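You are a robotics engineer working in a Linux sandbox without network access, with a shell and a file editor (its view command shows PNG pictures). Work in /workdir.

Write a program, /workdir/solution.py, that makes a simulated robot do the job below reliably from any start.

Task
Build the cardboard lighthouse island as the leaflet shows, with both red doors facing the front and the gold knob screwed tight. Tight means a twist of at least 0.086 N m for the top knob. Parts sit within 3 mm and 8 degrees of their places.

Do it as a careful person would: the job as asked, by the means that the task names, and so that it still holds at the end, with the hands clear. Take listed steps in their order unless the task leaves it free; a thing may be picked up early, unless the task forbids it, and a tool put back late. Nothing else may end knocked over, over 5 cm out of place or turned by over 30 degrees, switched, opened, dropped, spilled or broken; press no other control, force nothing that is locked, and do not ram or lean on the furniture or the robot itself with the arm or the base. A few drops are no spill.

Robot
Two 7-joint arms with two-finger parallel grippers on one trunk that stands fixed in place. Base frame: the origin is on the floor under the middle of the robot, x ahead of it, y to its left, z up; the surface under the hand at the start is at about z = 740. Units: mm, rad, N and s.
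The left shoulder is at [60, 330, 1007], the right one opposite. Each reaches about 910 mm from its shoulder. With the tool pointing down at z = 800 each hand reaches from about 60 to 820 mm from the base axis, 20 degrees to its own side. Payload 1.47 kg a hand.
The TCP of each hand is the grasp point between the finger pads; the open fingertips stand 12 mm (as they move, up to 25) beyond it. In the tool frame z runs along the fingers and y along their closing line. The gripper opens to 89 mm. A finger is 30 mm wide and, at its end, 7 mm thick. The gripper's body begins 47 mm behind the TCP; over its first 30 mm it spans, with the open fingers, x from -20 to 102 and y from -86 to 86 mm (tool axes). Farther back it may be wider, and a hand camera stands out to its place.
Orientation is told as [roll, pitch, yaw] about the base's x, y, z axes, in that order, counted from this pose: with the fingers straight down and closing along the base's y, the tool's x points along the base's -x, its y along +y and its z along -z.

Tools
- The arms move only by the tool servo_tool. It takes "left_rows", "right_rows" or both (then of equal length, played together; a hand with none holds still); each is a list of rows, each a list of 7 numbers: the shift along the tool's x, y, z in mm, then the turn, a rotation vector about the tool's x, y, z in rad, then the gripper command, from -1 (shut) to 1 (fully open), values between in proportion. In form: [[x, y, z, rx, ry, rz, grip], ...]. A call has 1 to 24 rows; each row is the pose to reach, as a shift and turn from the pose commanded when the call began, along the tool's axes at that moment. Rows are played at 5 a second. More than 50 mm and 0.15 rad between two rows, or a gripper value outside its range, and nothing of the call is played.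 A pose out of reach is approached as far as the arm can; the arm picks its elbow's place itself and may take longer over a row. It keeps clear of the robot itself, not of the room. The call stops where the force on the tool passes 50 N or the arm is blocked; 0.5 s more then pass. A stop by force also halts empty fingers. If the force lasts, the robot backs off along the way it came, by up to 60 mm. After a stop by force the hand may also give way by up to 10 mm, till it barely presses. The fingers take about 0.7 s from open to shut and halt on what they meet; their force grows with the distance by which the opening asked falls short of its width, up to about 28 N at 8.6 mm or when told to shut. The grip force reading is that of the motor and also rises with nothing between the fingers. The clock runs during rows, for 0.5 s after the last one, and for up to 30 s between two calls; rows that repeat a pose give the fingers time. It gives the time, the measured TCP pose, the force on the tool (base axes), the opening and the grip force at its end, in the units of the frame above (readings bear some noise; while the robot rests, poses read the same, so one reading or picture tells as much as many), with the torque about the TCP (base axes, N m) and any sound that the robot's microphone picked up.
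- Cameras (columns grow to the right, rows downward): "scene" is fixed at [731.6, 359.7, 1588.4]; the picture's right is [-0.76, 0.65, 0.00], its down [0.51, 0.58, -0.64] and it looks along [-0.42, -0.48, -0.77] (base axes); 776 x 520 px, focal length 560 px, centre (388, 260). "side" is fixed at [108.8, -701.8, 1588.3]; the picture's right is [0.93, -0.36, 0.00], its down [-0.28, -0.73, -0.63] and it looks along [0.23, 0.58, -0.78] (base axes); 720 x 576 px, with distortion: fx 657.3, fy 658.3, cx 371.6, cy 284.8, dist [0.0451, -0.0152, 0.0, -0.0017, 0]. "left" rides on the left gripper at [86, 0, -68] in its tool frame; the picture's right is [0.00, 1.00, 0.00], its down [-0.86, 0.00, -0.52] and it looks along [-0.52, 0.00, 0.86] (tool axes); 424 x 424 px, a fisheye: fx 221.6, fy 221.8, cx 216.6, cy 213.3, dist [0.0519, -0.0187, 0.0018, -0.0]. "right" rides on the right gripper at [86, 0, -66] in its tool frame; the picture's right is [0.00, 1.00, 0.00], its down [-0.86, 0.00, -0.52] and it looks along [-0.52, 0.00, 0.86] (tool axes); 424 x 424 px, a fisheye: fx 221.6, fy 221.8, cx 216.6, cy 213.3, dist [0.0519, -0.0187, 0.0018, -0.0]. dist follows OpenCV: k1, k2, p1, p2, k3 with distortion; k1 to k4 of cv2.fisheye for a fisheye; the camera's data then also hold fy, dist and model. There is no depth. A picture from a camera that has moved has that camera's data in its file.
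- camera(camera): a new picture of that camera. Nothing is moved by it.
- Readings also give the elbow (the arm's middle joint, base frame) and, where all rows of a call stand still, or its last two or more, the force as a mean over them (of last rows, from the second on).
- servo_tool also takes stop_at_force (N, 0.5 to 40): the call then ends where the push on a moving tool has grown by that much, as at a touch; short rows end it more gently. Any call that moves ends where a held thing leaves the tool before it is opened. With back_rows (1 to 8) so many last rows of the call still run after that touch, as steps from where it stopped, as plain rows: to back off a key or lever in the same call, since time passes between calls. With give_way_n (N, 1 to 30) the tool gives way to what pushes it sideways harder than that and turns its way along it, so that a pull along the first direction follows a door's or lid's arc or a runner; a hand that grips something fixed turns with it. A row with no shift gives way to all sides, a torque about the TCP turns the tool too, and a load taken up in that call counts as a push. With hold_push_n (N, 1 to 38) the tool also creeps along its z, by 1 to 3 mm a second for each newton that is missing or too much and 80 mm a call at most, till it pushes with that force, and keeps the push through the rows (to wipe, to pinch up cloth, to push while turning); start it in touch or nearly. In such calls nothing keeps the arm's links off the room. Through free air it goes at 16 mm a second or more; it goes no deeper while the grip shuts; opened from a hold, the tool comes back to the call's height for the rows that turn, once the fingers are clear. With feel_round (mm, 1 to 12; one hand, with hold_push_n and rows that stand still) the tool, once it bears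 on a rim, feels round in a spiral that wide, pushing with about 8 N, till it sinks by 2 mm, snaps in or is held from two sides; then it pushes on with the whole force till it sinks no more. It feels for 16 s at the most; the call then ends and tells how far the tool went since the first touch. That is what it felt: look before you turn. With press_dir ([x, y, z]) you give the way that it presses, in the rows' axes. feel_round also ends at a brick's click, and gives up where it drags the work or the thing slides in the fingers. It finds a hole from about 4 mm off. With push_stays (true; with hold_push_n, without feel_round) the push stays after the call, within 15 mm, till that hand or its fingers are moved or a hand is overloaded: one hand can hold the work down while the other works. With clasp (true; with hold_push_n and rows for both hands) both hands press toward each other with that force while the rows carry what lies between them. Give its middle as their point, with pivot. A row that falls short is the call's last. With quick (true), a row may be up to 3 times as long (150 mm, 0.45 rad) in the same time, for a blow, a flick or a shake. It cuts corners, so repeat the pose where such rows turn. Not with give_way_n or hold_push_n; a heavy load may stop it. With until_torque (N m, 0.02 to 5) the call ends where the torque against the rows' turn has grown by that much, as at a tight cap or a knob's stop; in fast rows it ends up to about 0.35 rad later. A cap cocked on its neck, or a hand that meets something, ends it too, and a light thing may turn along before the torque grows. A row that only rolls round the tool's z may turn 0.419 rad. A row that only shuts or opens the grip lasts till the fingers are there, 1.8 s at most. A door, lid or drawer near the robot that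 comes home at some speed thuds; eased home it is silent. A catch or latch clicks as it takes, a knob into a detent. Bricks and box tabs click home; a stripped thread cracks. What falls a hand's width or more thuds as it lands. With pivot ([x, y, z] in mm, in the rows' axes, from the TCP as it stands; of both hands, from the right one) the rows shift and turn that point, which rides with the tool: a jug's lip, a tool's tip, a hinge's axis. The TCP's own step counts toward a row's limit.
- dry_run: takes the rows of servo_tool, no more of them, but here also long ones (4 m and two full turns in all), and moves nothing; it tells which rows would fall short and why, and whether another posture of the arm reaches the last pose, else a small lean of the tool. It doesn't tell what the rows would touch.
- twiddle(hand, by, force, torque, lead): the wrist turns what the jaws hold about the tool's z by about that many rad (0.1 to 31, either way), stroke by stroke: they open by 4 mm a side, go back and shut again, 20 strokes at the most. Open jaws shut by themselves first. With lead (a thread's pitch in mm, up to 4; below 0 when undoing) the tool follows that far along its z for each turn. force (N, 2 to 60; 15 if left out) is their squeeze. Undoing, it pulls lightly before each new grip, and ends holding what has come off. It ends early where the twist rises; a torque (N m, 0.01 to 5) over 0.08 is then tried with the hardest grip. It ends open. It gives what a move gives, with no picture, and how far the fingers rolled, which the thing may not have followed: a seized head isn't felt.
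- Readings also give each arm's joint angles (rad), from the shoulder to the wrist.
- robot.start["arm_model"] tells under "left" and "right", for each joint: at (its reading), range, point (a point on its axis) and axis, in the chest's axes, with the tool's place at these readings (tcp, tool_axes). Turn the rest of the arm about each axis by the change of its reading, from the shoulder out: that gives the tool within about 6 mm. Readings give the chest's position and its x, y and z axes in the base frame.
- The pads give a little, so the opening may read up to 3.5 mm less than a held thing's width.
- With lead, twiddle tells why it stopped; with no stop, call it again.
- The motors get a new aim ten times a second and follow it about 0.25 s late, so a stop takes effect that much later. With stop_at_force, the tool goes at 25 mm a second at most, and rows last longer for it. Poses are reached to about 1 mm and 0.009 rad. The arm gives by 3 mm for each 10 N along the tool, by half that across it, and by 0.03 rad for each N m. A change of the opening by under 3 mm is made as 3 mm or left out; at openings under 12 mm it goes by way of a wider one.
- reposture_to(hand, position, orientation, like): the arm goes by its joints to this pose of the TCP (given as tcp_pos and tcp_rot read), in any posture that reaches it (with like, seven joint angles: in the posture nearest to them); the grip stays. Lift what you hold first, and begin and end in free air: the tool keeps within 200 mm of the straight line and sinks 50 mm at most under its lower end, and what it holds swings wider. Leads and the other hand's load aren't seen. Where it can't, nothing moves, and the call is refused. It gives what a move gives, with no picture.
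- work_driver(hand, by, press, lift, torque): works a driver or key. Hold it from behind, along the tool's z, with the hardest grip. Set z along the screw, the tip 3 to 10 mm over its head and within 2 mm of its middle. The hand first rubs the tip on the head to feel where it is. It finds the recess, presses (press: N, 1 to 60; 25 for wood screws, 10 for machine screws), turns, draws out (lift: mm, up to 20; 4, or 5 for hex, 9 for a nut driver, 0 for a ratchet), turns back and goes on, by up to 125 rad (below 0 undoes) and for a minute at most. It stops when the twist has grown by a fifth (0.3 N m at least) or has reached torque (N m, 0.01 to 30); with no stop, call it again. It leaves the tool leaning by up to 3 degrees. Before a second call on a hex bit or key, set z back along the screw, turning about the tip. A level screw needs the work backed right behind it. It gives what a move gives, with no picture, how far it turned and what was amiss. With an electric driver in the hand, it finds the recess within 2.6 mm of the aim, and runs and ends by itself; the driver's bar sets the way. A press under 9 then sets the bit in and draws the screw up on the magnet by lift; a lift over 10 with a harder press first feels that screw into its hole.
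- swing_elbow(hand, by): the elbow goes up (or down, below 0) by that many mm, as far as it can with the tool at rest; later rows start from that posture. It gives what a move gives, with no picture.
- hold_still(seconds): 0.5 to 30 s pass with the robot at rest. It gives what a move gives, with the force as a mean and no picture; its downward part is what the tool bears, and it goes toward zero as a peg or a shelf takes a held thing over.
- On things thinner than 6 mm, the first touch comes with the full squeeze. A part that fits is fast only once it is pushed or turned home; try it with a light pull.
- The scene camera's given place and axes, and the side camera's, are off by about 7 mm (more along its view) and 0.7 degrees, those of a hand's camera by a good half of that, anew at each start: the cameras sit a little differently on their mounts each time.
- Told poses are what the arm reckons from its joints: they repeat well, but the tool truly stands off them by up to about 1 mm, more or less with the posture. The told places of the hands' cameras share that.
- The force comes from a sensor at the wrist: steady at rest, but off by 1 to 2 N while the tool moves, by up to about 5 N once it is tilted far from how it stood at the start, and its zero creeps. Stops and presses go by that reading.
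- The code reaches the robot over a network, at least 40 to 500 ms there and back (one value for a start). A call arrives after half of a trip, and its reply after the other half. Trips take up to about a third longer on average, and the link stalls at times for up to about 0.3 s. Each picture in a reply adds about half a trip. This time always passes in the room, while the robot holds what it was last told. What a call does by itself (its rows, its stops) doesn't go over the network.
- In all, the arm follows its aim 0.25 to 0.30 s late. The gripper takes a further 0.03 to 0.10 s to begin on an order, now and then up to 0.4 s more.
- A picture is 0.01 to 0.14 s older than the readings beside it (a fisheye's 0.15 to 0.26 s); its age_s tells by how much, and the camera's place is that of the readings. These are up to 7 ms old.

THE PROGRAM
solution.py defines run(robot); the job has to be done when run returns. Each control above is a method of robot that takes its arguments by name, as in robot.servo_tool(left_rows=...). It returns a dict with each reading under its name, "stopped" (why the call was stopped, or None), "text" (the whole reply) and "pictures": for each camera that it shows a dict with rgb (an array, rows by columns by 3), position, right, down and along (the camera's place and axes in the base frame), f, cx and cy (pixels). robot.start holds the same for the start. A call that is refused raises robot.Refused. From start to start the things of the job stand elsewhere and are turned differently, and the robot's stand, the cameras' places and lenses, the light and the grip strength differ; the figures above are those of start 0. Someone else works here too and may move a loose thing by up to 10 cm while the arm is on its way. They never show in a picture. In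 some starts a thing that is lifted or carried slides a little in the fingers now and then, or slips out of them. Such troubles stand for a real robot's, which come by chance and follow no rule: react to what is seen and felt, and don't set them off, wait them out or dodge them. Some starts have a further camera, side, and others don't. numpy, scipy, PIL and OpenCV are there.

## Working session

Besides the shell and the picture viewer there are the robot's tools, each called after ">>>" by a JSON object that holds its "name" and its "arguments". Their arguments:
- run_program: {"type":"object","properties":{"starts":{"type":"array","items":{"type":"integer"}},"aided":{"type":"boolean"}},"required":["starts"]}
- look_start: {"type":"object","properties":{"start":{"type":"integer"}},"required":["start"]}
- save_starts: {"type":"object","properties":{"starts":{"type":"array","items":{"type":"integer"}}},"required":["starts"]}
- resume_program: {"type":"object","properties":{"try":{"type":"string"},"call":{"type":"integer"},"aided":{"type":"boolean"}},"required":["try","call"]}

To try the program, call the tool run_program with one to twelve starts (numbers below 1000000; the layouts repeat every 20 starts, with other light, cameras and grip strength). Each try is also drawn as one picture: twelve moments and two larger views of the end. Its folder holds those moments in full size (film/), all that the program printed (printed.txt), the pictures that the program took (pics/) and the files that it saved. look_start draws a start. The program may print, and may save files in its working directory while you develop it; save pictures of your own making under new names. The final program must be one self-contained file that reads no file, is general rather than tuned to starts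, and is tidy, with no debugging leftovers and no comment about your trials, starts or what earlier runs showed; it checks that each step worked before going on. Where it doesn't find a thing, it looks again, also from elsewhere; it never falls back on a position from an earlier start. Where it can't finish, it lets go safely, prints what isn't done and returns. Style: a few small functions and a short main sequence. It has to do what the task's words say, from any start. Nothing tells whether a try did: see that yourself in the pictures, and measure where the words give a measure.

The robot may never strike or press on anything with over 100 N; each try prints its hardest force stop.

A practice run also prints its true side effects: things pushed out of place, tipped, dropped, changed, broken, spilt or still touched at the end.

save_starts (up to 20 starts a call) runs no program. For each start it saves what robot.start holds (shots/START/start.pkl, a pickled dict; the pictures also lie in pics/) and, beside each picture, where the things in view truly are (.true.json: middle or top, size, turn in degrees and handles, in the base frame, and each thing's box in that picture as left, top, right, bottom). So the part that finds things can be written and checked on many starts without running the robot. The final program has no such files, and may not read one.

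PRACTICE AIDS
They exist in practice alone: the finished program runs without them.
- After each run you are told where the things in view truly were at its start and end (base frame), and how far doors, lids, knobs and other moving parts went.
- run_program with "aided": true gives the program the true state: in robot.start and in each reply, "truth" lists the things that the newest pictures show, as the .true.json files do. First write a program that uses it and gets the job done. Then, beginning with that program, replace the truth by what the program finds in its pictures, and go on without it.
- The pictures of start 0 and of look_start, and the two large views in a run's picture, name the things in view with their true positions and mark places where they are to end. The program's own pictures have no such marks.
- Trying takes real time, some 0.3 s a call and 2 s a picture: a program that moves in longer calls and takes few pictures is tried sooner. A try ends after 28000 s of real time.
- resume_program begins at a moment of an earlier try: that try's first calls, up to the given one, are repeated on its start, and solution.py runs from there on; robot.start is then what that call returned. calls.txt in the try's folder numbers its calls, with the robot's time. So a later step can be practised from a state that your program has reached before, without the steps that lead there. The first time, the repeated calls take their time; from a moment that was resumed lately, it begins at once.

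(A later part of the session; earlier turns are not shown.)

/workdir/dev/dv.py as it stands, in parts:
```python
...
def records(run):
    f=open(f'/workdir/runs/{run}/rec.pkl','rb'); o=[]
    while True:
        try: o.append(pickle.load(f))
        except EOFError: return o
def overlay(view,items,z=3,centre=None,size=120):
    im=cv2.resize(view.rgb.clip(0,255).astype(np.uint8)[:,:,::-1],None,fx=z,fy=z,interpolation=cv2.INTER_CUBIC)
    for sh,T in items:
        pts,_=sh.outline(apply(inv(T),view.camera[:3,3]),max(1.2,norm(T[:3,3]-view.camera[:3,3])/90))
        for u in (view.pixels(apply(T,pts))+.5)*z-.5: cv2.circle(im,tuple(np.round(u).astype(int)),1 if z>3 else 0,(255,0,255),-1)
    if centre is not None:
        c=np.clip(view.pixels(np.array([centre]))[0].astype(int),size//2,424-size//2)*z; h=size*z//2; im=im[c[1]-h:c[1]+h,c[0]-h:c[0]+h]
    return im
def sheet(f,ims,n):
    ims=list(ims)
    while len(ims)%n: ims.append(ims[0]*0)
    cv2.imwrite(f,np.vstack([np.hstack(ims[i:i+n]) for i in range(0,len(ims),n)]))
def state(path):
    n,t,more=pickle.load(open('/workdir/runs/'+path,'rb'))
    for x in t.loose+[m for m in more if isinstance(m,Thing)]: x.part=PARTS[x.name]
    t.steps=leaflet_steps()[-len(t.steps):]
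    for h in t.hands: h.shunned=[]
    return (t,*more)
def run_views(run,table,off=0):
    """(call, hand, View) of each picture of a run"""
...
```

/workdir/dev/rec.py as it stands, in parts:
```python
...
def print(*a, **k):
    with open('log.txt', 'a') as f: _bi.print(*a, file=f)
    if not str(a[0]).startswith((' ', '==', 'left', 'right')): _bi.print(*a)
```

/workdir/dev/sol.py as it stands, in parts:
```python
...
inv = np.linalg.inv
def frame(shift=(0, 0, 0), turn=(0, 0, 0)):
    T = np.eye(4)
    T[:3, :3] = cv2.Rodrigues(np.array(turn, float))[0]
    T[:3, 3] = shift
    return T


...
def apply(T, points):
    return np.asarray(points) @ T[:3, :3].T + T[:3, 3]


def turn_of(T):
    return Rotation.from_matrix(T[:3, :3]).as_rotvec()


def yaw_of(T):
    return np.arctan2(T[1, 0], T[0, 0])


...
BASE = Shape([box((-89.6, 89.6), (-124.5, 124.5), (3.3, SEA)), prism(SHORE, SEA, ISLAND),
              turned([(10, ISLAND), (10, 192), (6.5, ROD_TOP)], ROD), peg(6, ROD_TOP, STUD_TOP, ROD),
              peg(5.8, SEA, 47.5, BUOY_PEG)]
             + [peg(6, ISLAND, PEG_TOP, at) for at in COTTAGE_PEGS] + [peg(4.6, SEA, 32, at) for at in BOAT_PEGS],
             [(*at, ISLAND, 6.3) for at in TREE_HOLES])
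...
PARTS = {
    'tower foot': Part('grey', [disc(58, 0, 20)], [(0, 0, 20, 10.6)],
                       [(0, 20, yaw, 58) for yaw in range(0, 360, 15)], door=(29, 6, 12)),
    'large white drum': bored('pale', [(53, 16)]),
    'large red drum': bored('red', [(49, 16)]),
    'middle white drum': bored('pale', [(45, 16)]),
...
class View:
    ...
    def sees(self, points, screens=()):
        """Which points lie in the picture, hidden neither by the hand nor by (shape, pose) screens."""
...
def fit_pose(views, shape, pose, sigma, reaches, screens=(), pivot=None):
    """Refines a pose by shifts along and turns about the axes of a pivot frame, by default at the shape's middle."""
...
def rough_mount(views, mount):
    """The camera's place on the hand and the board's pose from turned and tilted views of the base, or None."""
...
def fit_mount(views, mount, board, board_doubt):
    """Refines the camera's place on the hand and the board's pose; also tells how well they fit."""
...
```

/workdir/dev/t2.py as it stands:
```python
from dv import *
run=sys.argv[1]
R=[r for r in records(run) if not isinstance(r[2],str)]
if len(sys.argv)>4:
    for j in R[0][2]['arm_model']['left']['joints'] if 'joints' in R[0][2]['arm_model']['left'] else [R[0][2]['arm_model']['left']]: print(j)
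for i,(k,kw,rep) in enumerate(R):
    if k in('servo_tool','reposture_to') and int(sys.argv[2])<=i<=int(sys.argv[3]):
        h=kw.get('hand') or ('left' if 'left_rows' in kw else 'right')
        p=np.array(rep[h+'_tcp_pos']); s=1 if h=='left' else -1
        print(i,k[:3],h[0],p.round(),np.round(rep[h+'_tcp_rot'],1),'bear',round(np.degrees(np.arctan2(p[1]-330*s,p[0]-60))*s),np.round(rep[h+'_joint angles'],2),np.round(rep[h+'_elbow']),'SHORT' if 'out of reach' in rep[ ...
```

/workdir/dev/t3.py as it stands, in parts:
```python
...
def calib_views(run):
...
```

```bash
cd /workdir/dev && cat > t4.py <<'E'
from t3 import *
for run in sys.argv[1:]:
    for h,(told,views) in calib_views(run).items():
        m,b=rough_mount(views[:4],told); m,b,s=fit_mount(views,m,b,3)
        print(run,h,round(s,2),views[0].lens)
        for v in views:
            s0=fit_pose([v],BASE,b,[1e-3]*3+[1e-6]*3,(1.5,))[1]
            q,s=fit_pose([v], BASE, b, [3,3,3,.02,.02,.02], (4, 3, 2,1.5,1.5))
            D=inv(v.tool)@q@inv(b)@v.tool
            print('   ',round(s0.mean(),2),round(s.mean(),2),len(s),'board',(q-b)[:3,3],turn_of(q@inv(b))*1000,' tool',D[:3,3],turn_of(D)*1000)
E
python3 t4.py 024_start25 024_start24; python3 t2.py 024_start25 5 42 | cut -c1-200;  python3 t2.py 024_start24 23 42 | cut -c1-200
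```

```text
024_start25 left 0.86 {'f': 221.6, 'fy': 221.8, 'cx': 216.6, 'cy': 213.3, 'dist': array([ 0.05, -0.02,  0.  , -0.  ])}
    0.87 0.88 939 board [ 0.07 -0.16 -0.25] [ 0.01 -2.15 -0.04]  tool [ 0.65 -0.21  0.27] [-0.22 -2.14  0.13]
    0.87 0.88 787 board [ 0.15  0.13 -0.05] [ 0.09 -1.3  -2.  ]  tool [-0.14 -0.01  0.03] [ 0.75 -0.25  2.25]
    0.88 0.89 949 board [-0.05 -0.07  0.07] [-1.34 -0.75  0.1 ]  tool [-0.29 -0.27  0.05] [-1.19  0.9   0.36]
    0.88 0.89 785 board [0.14 0.05 0.25] [ 0.28 -0.17  0.54]  tool [ 0.03  0.14 -0.22] [-0.    0.3  -0.56]
    0.9 0.91 878 board [-0.16  0.38  0.54] [2.77 0.62 0.73]  tool [-0.4   0.22 -1.13] [ 2.4   1.52 -0.72]
    0.83 0.9 494 board [ 0.7  -0.22  0.35] [-4.27 -2.92  3.02]  tool [-1.04 -0.84  1.17] [-4.36  2.79 -3.01]
    0.69 0.73 345 board [-0.69  0.27 -2.61] [15.01  4.03  1.7 ]  tool [ 3.51  0.91 -1.42] [ -0.58 -15.52  -1.73]
    0.85 0.86 651 board [ 0.14 -0.02 -0.04] [-1.84 -3.52  0.01]  tool [0.61 0.71 0.39] [ 2.87 -2.74 -0.03]
024_start25 right 0.62 {'f': 221.6, 'fy': 221.8, 'cx': 216.6, 'cy': 213.3, 'dist': array([ 0.05, -0.02,  0.  , -0.  ])}
    0.47 0.8 921 board [0.38 0.88 1.8 ] [ -9.1  -16.85  -4.39]  tool [ 4.58  2.74 -1.76] [  6.21 -18.5    2.28]
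    0.77 0.89 794 board [-0.28 -0.58  0.08] [-15.66   6.63  -0.69]  tool [ 4.08  0.49 -1.08] [  2.47 -16.79   1.34]
    0.79 0.85 957 board [-0.59 -0.14 -1.5 ] [-2.45  3.01 -0.7 ]  tool [ 0.67 -0.52  1.44] [-2.57 -2.39  1.79]
    0.73 0.86 786 board [ 0.41 -0.15 -0.07] [  0.1  -14.44   3.66]  tool [0.98 3.39 0.39] [14.47 -3.56 -0.18]
    0.58 0.8 722 board [ 0.23 -2.06 -0.2 ] [ 4.45 -8.28 -4.4 ]  tool [2.32 3.12 1.98] [ 8.82 -3.26  4.39]
    0.68 0.7 651 board [ 0.05 -0.14 -0.05] [ 5.89  1.24 -2.9 ]  tool [0.51 1.59 1.94] [ 3.83 -4.63  2.92]
    0.63 0.73 475 board [-0.58  0.56 -0.68] [-4.32  5.3  -3.37]  tool [ 0.95 -1.05 -0.13] [ 1.29 -6.69  3.4 ]
    0.09 0.69 367 board [-2.35 -0.55 -3.14] [10.11  0.74  2.29]  tool [-1.26 -3.19  6.01] [-6.2   8.03 -2.27]
024_start24 left 0.64 {'f': 221.6, 'fy': 221.8, 'cx': 216.6, 'cy': 213.3, 'dist': array([ 0.05, -0.02,  0.  , -0.  ])}
    0.59 0.83 936 board [-0.24 -1.    1.3 ] [ 0.82 -6.7  -2.48]  tool [ 1.8  -0.62 -1.33] [ 1.11 -6.76  2.2 ]
    0.4 0.88 786 board [-2.2   0.07 -0.27] [ 2.71  3.11 -5.98]  tool [ 0.31  0.81 -0.07] [-4.05 -3.13  5.15]
    0.78 0.84 959 board [0.31 0.48 0.58] [ 4.55 -4.87  2.31]  tool [-1.49  0.52 -0.43] [ 2.65  5.49 -3.54]
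    0.7 0.88 785 board [0.79 0.18 1.57] [ 2.75 -6.74 -0.13]  tool [-0.05 -1.04 -1.34] [-6.9   1.7  -1.62]
    0.54 0.85 793 board [-0.64  2.32 -0.37] [ 5.26 -0.55 -0.37]  tool [ 0.61 -1.04 -0.57] [1.55 5.06 0.38]
    0.86 0.88 604 board [-0.11 -0.47 -0.05] [-1.45 -0.59 -0.62]  tool [-0.08  0.03  0.56] [-1.57  0.06  0.61]
    0.55 0.7 385 board [-0.3  -0.67 -0.56] [5.26 2.56 0.4 ]  tool [ 1.93  0.67 -0.79] [ 0.05 -5.85 -0.41]
    0.69 0.79 500 board [ 0.29  0.61 -1.51] [ 6.81 -0.79 -1.78]  tool [ 0.22 -1.38 -0.41] [-5.23 -4.41  1.81]
024_start24 right 0.82 {'f': 221.6, 'fy': 221.8, 'cx': 216.6, 'cy': 213.3, 'dist': array([ 0.05, -0.02,  0.  , -0.  ])}
    0.82 0.86 938 board [-0.23 -0.39  0.21] [-2.91 -0.94 -1.26]  tool [ 0.5   0.47 -0.33] [ 2.99 -1.39  0.14]
    0.87 0.91 818 board [0.19 0.07 0.42] [-3.83  1.47  0.35]  tool [ 1.32  0.43 -0.61] [ 0.9  -4.02 -0.12]
    0.8 0.86 959 board [0.22 0.39 0.54] [ 0.83 -2.79 -0.08]  tool [-0.75 -0.07 -0.36] [ 1.2   2.62 -0.4 ]
    0.85 0.89 788 board [-0.28  0.06  0.45] [ 0.36 -1.16  0.1 ]  tool [ 0.23  0.57 -0.41] [ 1.07 -0.54  0.17]
    0.87 0.88 711 board [0.31 0.04 0.04] [ 1.31 -3.26 -1.78]  tool [-0.25  0.86  0.59] [ 3.51 -0.01  1.78]
    0.83 0.86 632 board [ 0.04 -0.06 -0.28] [ 2.05 -3.92 -2.19]  tool [-1.44  1.08  1.15] [3.31 2.93 2.19]
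    0.62 0.86 340 board [-0.32 -0.73 -1.2 ] [-6.14  0.75 -1.18]  tool [ 0.48 -0.8  -0.58] [-2.19 -5.78  1.21]
    0.86 0.88 439 board [0.17 0.3  0.45] [ 6.77 -3.66 -0.04]  tool [-0.18 -1.68  1.34] [-7.65  0.85  0.07]
5 ser l [ 280.  430. 1090.] [ 0.   0.  -2.7] bear 24 [ 0.4  -0.96 -0.44  2.32 -0.36  1.71  0.5 ] [-126.  433. 1215.] 
6 ser r [ 303. -166. 1034.] [ 0.2 -0.3 -0.9] bear -34 [ 1.41 -0.91 -0.41  2.54 -0.63  1.44 -1.08] [  48. -532. 1225.] 
7 ser r [ 308. -106. 1021.] [-0.  -0.4 -0.2] bear -42 [ 1.63 -0.74 -0.5   2.48 -0.73  1.37 -1.5 ] [  95. -493. 1254.] 
9 ser r [ 370. -214. 1008.] [-0.   0.2 -1.8] bear -20 [ 1.18 -0.87 -0.74  2.49 -0.41  1.21 -0.62] [  17. -529. 1224.] 
11 ser r [ 475. -145. 1022.] [ 0.  -0.4  2.9] bear -24 [ 1.17  0.33 -1.02  1.61  0.41  1.72  0.34] [ 149. -237. 1275.] 
13 ser r [ 413.  -40. 1009.] [-0.   0.2  1.3] bear -39 [ 1.95  0.34 -1.36  1.78  0.16  1.48  2.35] [  69. -212. 1280.] 
15 ser r [ 306. -297. 1014.] [0.  0.  1.7] bear -8 [ 2.53  0.97 -2.64  2.54  0.4   1.51  1.09] [-101. -185. 1211.] 
17 ser r [ 377. -437. 1014.] [-0.   0.   2.5] bear 19 [ 2.26  0.55 -2.7   2.36  0.24  1.3   0.12] [   5. -228. 1281.] 
19 ser r [ 506. -406. 1014.] [-0.   0.  -2.3] bear 10 [ 2.34  0.1  -2.53  1.99  0.06  1.24 -1.09] [  92. -320. 1303.] 
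21 ser r [ 456. -386. 1014.] [-0.  -0.  -0.8] bear 8 [ 2.43  0.31 -2.64  2.18  0.15  1.23 -2.57] [  43. -282. 1300.] 
23 ser r [ 280. -430. 1089.] [-0.  -0.   2.7] bear 24 [ 1.82  0.97 -2.67  2.32  0.39  1.74 -0.55] [  30. -115. 1210.] 
24 ser l [ 299.   58. 1041.] [-0.2 -0.2  0.9] bear -49 [ 1.48 -0.61 -0.4   2.38 -0.49  1.23 -0.99] [  69.  459. 1275.] 
25 ser l [ 305.  -77. 1024.] [ 0.  -0.4 -0.1] bear -59 [ 1.7  -0.18 -0.49  2.11 -0.49  1.05 -1.84] [  85.  333. 1304.] 
27 ser l [ 402.    2. 1011.] [0.  0.2 1.5] bear -44 [ 1.46 -0.16 -0.75  2.09  0.12  1.03 -1.02] [  95.  341. 1302.] 
29 ser l [ 457.  -76. 1025.] [-0.  -0.4  3. ] bear -46 [ 1.04  0.8  -0.77  0.84  0.67  2.    0.42] [ 210.  144. 1185.] 
31 ser l [ 382. -176. 1012.] [-0.   0.2 -1.7] bear -58 [ 1.54  0.94 -1.18  0.87  0.65  1.86  2.17] [ 115.   83. 1163.] 
33 ser l [ 308.   84. 1016.] [ 0.   0.  -2.4] bear -45 [ 2.76  0.78 -2.28  2.28  0.57  1.45  1.02] [ -94.  225. 1239.] 
35 ser l [ 379.  223. 1018.] [-0.  -0.  -3.1] bear -19 [ 2.6   0.65 -2.47  2.33  0.39  1.37 -0.03] [ -47.  228. 1265.] 
37 ser l [ 509.  192. 1017.] [0.  0.  1.8] bear -17 [ 2.56  0.04 -2.28  1.93  0.04  1.24 -1.08] [ 101.  309. 1301.] 
39 ser l [ 458.  172. 1017.] [ 0.  -0.   0.3] bear -22 [ 2.66  0.25 -2.35  2.08  0.18  1.24 -2.59] [  46.  280. 1300.] 
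41 ser l [326.  69. 819.] [-0.  0.  0.] bear -44 [ 2.67  0.16 -1.87  2.58  0.27  0.63 -2.57] [  54.  271. 1299.] 
23 ser r [ 280. -430. 1091.] [0.  0.  2.7] bear 24 [ 1.6   1.08 -2.6   2.29  0.49  1.82 -0.7 ] [  79.  -93. 1186.] 
24 ser r [ 280. -430. 1090.] [ 0.  -0.   2.7] bear 24 [ 1.6   1.08 -2.6   2.3   0.49  1.82 -0.7 ] [  79.  -93. 1186.] 
25 ser l [ 377.   93. 1036.] [-0.2 -0.2  0.9] bear -37 [ 1.44 -0.52 -0.55  2.3  -0.57  1.2  -1.14] [  74.  439. 1283.] 
26 ser l [ 403.    2. 1022.] [ 0.  -0.4  0.1] bear -44 [ 1.61 -0.2  -0.66  2.12 -0.54  1.07 -1.8 ] [  93.  346. 1302.] 
28 ser l [ 476.  103. 1008.] [-0.   0.2  1.7] bear -29 [ 1.42 -0.21 -0.95  2.1   0.04  1.01 -0.96] [  98.  366. 1300.] 
30 ser l [ 550.   44. 1022.] [ 0.  -0.4 -3. ] bear -30 [ 0.82  0.83 -0.89  0.85  0.76  2.03  0.38] [ 253.  184. 1180.] 
32 ser l [ 504.  -74. 1008.] [-0.   0.2 -1.4] bear -42 [ 1.3   1.   -1.28  0.86  0.74  1.89  2.14] [ 177.   99. 1154.] 
34 ser l [ 404.  186. 1013.] [ 0. -0. -2.] bear -23 [ 2.31  0.72 -2.2   2.22  0.57  1.41  1.05] [ -23.  177. 1248.] 
36 ser l [ 475.  326. 1015.] [ 0.   0.  -2.8] bear -1 [ 2.25  0.31 -2.34  2.12  0.24  1.25  0.15] [  54.  263. 1297.] 
38 ser l [ 604.  294. 1014.] [ 0. -0.  2.] bear -4 [ 2.4  -0.37 -2.17  1.6  -0.32  1.34 -0.83] [ 189.  388. 1269.] 
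40 ser l [ 555.  275. 1013.] [-0.  -0.   0.6] bear -6 [ 2.04 -0.23 -1.82  1.82 -0.23  1.26 -2.27] [ 141.  377. 1290.] 
42 ser l [489. 225. 875.] [ 0.   0.  -2.8] bear -14 [ 2.21 -0.08 -1.96  2.29 -0.1   0.83  0.62] [ 125.  336. 1297.] 
```

```bash
cd /workdir/dev && cat > t4.py <<'E'
from t3 import *
def hand_eye(views,mount,board,zs):
    for sig,reaches in ([4,4,4,.012,.012,.012],(6,4,3,2,1.5)),([2,2,2,.01,.01,.01],(3,2,1.5,1.5)):
        seen=[]
        for v in views:
            v.camera=v.tool@mount
            p,s=fit_pose([v],BASE,board,sig,reaches); seen.append((v.tool,inv(v.camera)@p,s.mean(),s.sum()))
        def unpack(x): return mount@frame(x[:3],x[3:6]),board@frame(x[6:9],(0,0,x[9]))
        def res(x):
            m,b=unpack(x); out=[turn_of(inv(told)@m)/.007,(m-told)[:3,3]/4,[(b[2,3]-749)/zs]]
            for T,c,s,n in seen:
                D=inv(b)@T@m@c; w=min(n/700,1)
                out+=[w*D[:3,3]/.7,w*turn_of(D)/.004]
            return np.concatenate(out)
        x=optimize.least_squares(res,np.zeros(10),x_scale=[1,1,1,.01,.01,.01,1,1,1,.01],loss='soft_l1').x
        r=res(x)[7:].reshape(-1,6)
        mount,board=unpack(x)
    return mount,board,[round(s[2],2) for s in seen],np.sqrt((r**2).mean(0))
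for run in sys.argv[1:]:
    t,=state(run+'/state_20.pkl')
    for h,(told,views) in calib_views(run).items():
        m=t.hands[h=='right'].mount
        print(run,h,'used',m[:3,3],turn_of(inv(told)@m)*1000,t.site[:3,3])
        m0,b0=rough_mount(views[:4],told)
        for zs in (5,.3):
            m,b,s,r=hand_eye(views,m0,b0,zs)
            print('      ',zs,m[:3,3],turn_of(inv(told)@m)*1000,b[:3,3],round(yaw_of(b)*1000,1),min(s),r)
E
time python3 t4.py 024_start25 024_start24 024_start21 024_start30 024_start31 024_start32
```

```text
024_start25 left used [ 89.06   2.18 -72.46] [ 2.86 -0.96 -8.65] [ 416.15 -105.94  749.  ]
       5 [ 89.62   0.32 -69.89] [ 0.22  2.44 -4.65] [ 415.34 -104.83  748.92] -2.9 0.72 [0.27 0.19 0.37 0.45 0.36 0.26]
       0.3 [ 89.62   0.31 -69.95] [ 0.2   2.48 -4.64] [ 415.34 -104.83  748.99] -2.9 0.72 [0.26 0.2  0.36 0.46 0.36 0.27]
024_start25 right used [ 88.86   1.74 -73.98] [ -4.98 -13.94  -7.07] [ 416.15 -105.94  749.  ]
       5 [ 87.05   0.97 -76.22] [ -0.43 -11.76  -2.48] [ 416.76 -107.26  751.19] -5.2 0.69 [0.64 1.   1.56 1.28 1.34 0.49]
       0.3 [ 86.93   0.93 -74.32] [ -0.38 -11.71  -2.18] [ 416.76 -107.22  749.08] -5.4 0.69 [0.99 0.94 1.71 1.28 1.33 0.47]
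024_start24 left used [ 85.46  -1.37 -67.82] [  3.55  10.47 -11.09] [515.17  -4.84 749.  ]
       5 [ 85.75  -0.99 -67.61] [ 2.58  8.18 -8.69] [514.57  -4.81 749.2 ] -0.8 0.7 [1.15 1.19 1.08 0.72 0.87 0.53]
       0.3 [ 85.76  -0.99 -67.42] [ 2.55  8.19 -8.74] [514.57  -4.81 749.01] -0.7 0.7 [1.14 1.19 1.08 0.73 0.86 0.53]
024_start24 right used [ 80.11   1.88 -66.92] [ 0.06 -2.35  1.67] [515.17  -4.84 749.  ]
       5 [ 80.08   1.75 -66.9 ] [ 0.07 -1.76  1.77] [515.17  -4.74 749.17] 1.2 0.86 [0.27 0.3  0.47 0.54 0.44 0.18]
       0.3 [ 80.11   1.75 -66.75] [ 0.02 -1.73  1.74] [515.17  -4.74 749.01] 1.2 0.86 [0.26 0.31 0.46 0.55 0.44 0.18]
024_start21 left used [ 80.96  -0.34 -62.31] [2.12 3.07 2.58] [ 614.94 -105.07  749.  ]
       5 [ 80.92  -0.24 -62.84] [2.16 2.72 2.75] [ 615.17 -105.5   749.26] -0.8 0.77 [0.46 0.43 0.56 0.66 0.7  0.22]
       0.3 [ 80.9   -0.24 -62.62] [2.21 2.77 2.7 ] [ 615.19 -105.5   749.01] -0.7 0.77 [0.45 0.43 0.56 0.67 0.7  0.21]
024_start21 right used [ 89.26   1.98 -69.88] [-8.8   5.78 -2.35] [ 614.94 -105.07  749.  ]
       5 [ 89.05   1.88 -70.02] [-7.8   6.82 -3.47] [ 614.79 -104.61  749.09] 1.6 0.72 [0.29 0.42 0.75 0.77 0.73 0.32]
       0.3 [ 89.07   1.87 -69.92] [-7.85  6.83 -3.49] [ 614.8  -104.61  749.01] 1.6 0.73 [0.31 0.41 0.75 0.77 0.75 0.32]
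024_start30 left used [ 85.47   4.05 -68.91] [ 2.87 -3.77  0.26] [ 416.28 -104.34  749.  ]
       5 [ 85.22   4.34 -67.98] [ 3.66 -4.77  0.8 ] [ 416.09 -104.3   748.09] -1.1 0.7 [0.17 0.4  0.42 0.46 0.59 0.26]
       0.3 [ 85.17   4.3  -68.78] [ 3.63 -4.65  0.83] [ 416.08 -104.3   748.94] -1.0 0.7 [0.17 0.46 0.45 0.48 0.59 0.25]
024_start30 right used [ 79.45  -0.95 -65.19] [-6.04  7.56 -7.33] [ 416.28 -104.34  749.  ]
       5 [ 79.8   -1.03 -64.84] [-7.1   7.71 -6.64] [ 416.64 -104.21  748.79] -0.1 0.76 [0.31 0.34 0.52 0.67 0.88 0.31]
       0.3 [ 79.8   -1.01 -65.02] [-7.12  7.62 -6.61] [ 416.65 -104.21  748.99] -0.2 0.76 [0.32 0.35 0.51 0.66 0.87 0.31]
024_start31 left used [ 81.6    0.99 -61.15] [-0.16  2.76 -2.62] [465.03  44.69 749.  ]
       5 [ 81.41   1.1  -61.01] [ 0.22  3.19 -3.69] [465.41  45.07 748.98] 0.1 0.84 [0.27 0.3  0.35 0.34 0.46 0.21]
       0.3 [ 81.42   1.1  -61.03] [ 0.19  3.18 -3.69] [465.41  45.07 749.  ] 0.1 0.84 [0.26 0.3  0.35 0.34 0.45 0.2 ]
024_start31 right used [ 86.89  -3.21 -63.76] [-4.38  6.59  0.44] [465.03  44.69 749.  ]
       5 [ 86.96  -2.94 -63.21] [-5.09  6.31 -0.48] [464.71  44.24 749.2 ] 0.6 0.77 [0.08 0.22 0.22 0.76 0.46 0.19]
       0.3 [ 86.93  -2.95 -63.04] [-4.98  6.32 -0.49] [464.7   44.24 749.01] 0.6 0.77 [0.08 0.2  0.22 0.74 0.44 0.18]
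024_start32 left used [ 86.5   -0.19 -69.62] [-3.38  5.62  3.81] [ 515.22 -155.32  749.  ]
       5 [ 86.19  -0.11 -69.59] [-2.34  5.57  3.56] [ 515.33 -155.46  748.54] -1.1 0.84 [0.45 0.42 0.68 0.5  0.35 0.13]
       0.3 [ 86.19  -0.11 -70.  ] [-2.32  5.52  3.71] [ 515.29 -155.47  748.98] -1.2 0.84 [0.42 0.43 0.7  0.51 0.35 0.14]
024_start32 right used [ 87.54  -0.37 -65.96] [-3.82  1.05  3.17] [ 515.22 -155.32  749.  ]
       5 [ 87.83  -0.43 -66.27] [-4.52  1.84  2.55] [ 515.31 -155.02  749.33] 1.2 0.78 [0.24 0.36 0.47 0.69 0.6  0.38]
       0.3 [ 87.83  -0.45 -65.98] [-4.46  1.89  2.51] [ 515.31 -155.01  749.02] 1.2 0.78 [0.23 0.37 0.49 0.7  0.59 0.38]
real	0m13.094s
user	0m12.763s
sys	0m0.545s
```

```bash
cd /workdir/dev && cat > t5.py <<'E'
from t3 import *
def joints(run):
    R=[r for r in records(run) if not isinstance(r[2],str)]; out={'left':[], 'right':[]}
    for i,(k,kw,rep) in enumerate(R[:44]):
        if k=='camera': out[kw['camera']].append(np.array(last[kw['camera']+'_joint angles']))
        else: last=rep
    return R[0][2],out
def fk(model,q):
    T=np.eye(4)
    for at,p,a,x in zip(model['at'],model['point'],model['axis'],q):
        T=T@frame(p)@frame(turn=np.array(a)*(x-at))@frame(-np.array(p))
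    return T
for run in sys.argv[1:]:
    st,Q=joints(run)
    for h,(told,views) in calib_views(run).items():
        model=st['arm_model'][h]; C=frame(st['chest position'])
        mount,board=rough_mount(views[:4],told); seen=[]
        for v in views:
            v.camera=v.tool@mount
            p,s=fit_pose([v],BASE,board,[4,4,4,.02,.02,.02],(6,4,3,2,1.5,1.5)); seen.append((v.tool,inv(v.camera)@p,s.mean(),s.sum()))
        for js in (1e-6,.003):
            def unpack(x): return mount@frame(x[:3],x[3:6]),board@frame(x[6:9],(0,0,x[9]))
            def res(x):
                m,b=unpack(x); out=[turn_of(inv(told)@m)/.007,(m-told)[:3,3]/4,[(b[2,3]-749)/1],x[10:]]
                for (T,c,s,n),q in zip(seen,Q[h]):
                    E=C@fk(model,q+x[10:]*js)@inv(fk(model,q))@inv(C)
                    D=inv(b)@E@T@m@c; w=min(n/700,1)
                    out+=[w*D[:3,3]/.4,w*turn_of(D)/.004]
                return np.concatenate(out)
            x=optimize.least_squares(res,np.zeros(17),x_scale=[1,1,1,.01,.01,.01,1,1,1,.01]+[1]*7,loss='soft_l1').x
            r=res(x)[14:].reshape(-1,6); m,b=unpack(x)
            print(run,h,m[:3,3],turn_of(inv(told)@m)*1000,b[:3,3],np.sqrt((r**2).mean(0)),x[10:]*js*1000)
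E
time python3 t5.py 024_start25 024_start24 024_start21 024_start32
```

```text
024_start25 left [ 89.45   0.36 -70.  ] [ 0.73  2.43 -4.97] [ 415.36 -104.82  749.  ] [0.57 0.36 1.12 0.72 0.43 0.25] [-0. -0.  0. -0.  0.  0.  0.]
024_start25 left [ 89.46   0.32 -70.22] [ 0.74  2.41 -4.15] [ 414.92 -105.06  749.18] [0.56 0.41 1.   0.73 0.39 0.27] [-0.    0.06  0.86 -0.31  0.07  0.4   0.77]
024_start25 right [ 87.36   1.6  -75.91] [ -1.17 -13.38  -2.5 ] [ 416.85 -107.29  750.93] [1.01 1.84 2.68 1.36 1.51 0.5 ] [ 0.  0. -0.  0.  0.  0. -0.]
024_start25 right [ 86.5    0.45 -73.94] [ 0.38 -5.81 -6.68] [ 415.53 -106.07  749.27] [0.35 0.51 0.62 1.07 0.58 0.32] [-0.   -0.9  -3.87  0.62  5.29  0.42 -0.31]
024_start24 left [ 85.62  -1.34 -67.55] [  2.84   9.86 -10.09] [514.89  -4.77 749.08] [1.96 2.18 1.99 0.81 0.94 0.55] [-0.  0. -0. -0.  0.  0.  0.]
024_start24 left [ 85.81   0.02 -66.49] [ 3.1   1.73 -4.35] [513.48  -6.87 748.94] [0.68 0.66 0.38 0.3  0.47 0.24] [ 0.    1.09 -0.88 -2.28  5.89  1.93  0.77]
024_start24 right [ 80.07   2.07 -66.78] [ 0.06 -2.59  1.44] [515.19  -4.74 749.1 ] [0.49 0.54 0.8  0.65 0.54 0.2 ] [ 0.  0.  0.  0. -0. -0.  0.]
024_start24 right [ 79.97   2.06 -67.17] [ 0.22 -2.28  0.83] [514.93  -5.01 748.89] [0.44 0.47 0.51 0.75 0.53 0.2 ] [ 0.    1.1   0.57  0.62 -0.37 -0.31  0.42]
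024_start21 left [ 80.58  -0.31 -62.67] [3.09 3.03 2.47] [ 615.21 -105.49  749.  ] [0.86 0.74 1.   0.77 0.8  0.22] [ 0.  0.  0.  0.  0.  0. -0.]
024_start21 left [ 80.76  -0.39 -63.67] [2.55 3.02 2.35] [ 613.48 -106.31  749.44] [0.72 0.55 0.86 0.69 0.55 0.24] [ 0.    1.24  1.91 -1.87 -0.06  2.76 -0.05]
024_start21 right [ 89.66   2.16 -69.9 ] [-9.57  6.26 -4.37] [ 614.77 -104.61  749.19] [0.56 0.64 0.94 0.98 1.   0.37] [ 0.  0. -0. -0.  0. -0. -0.]
024_start21 right [ 89.61   2.13 -69.86] [-9.33  6.51 -4.27] [ 614.85 -104.75  748.84] [0.6  0.55 0.74 0.98 1.01 0.38] [ 0.    1.02 -0.74 -0.07  0.96 -0.19 -0.98]
024_start32 left [ 86.07  -0.14 -69.87] [-1.94  5.44  3.72] [ 515.29 -155.5   748.77] [0.81 0.75 1.36 0.63 0.44 0.13] [ 0. -0. -0.  0. -0.  0. -0.]
024_start32 left [ 85.94  -0.47 -70.23] [-1.59  6.98  2.88] [ 515.14 -155.    748.98] [0.57 0.82 0.93 0.59 0.42 0.13] [-0.   -1.02  0.63  0.75 -1.62  0.32  0.07]
024_start32 right [ 88.24  -0.27 -66.  ] [-5.74  1.41  2.31] [ 515.31 -155.    749.24] [0.45 0.65 0.66 0.93 0.68 0.39] [ 0.  0. -0.  0. -0.  0.  0.]
024_start32 right [ 88.2   -0.34 -66.07] [-5.44  1.74  2.13] [ 515.29 -155.32  749.21] [0.47 0.72 0.54 0.9  0.68 0.4 ] [-0.    0.41 -0.44 -0.15 -0.11  0.29  0.15]
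real	0m10.233s
user	0m10.253s
sys	0m0.344s
```

```bash
cd /workdir/dev && cat > t1.py <<'E'
from dv import *
run='024_start32'; t,=state(run+'/state_5.pkl'); t0,=state(run+'/state_6.pkl')
seat=t.board@t0.steps[0].place
ims=[]
for n,h,v in run_views(run,t):
    if 328<n<=343 or n>440:
        if v.sees(np.array([apply(seat,(0,-8,40))])).all():
            b,_=fit_pose([v],t0.model,t.board,[1.5,1.5,1,.003,.003,.006],(4,3,2,1.5,1.5),(),frame(seat[:3,3]))
            ims.append(overlay(v,[(PARTS['sail'],b@t0.steps[0].place)],3,apply(seat,(0,-8,40)),160)); print(n,h,v.camera[:3,3]-seat[:3,3])
sheet('/workdir/v/a.png',ims[:9],3)
E
python3 t1.py; ls ../runs/024_start32/film
```

```text
331 right [  0.52  88.21 181.66]
336 right [ -0.06  88.59 195.05]
338 right [-84.37  23.16 197.15]
340 right [-84.17  23.66 197.35]
343 right [ 87.86   1.47 197.15]
444 right [-23.91  25.02 112.56]
450 right [149.52  94.55 175.85]
455 right [148.21  95.55 194.65]
00_0s.png
01_38s.png
02_63s.png
03_123s.png
04_179s.png
05_227s.png
06_322s.png
07_399s.png
08_611s.png
09_862s.png
10_956s.png
11_1110s.png
```

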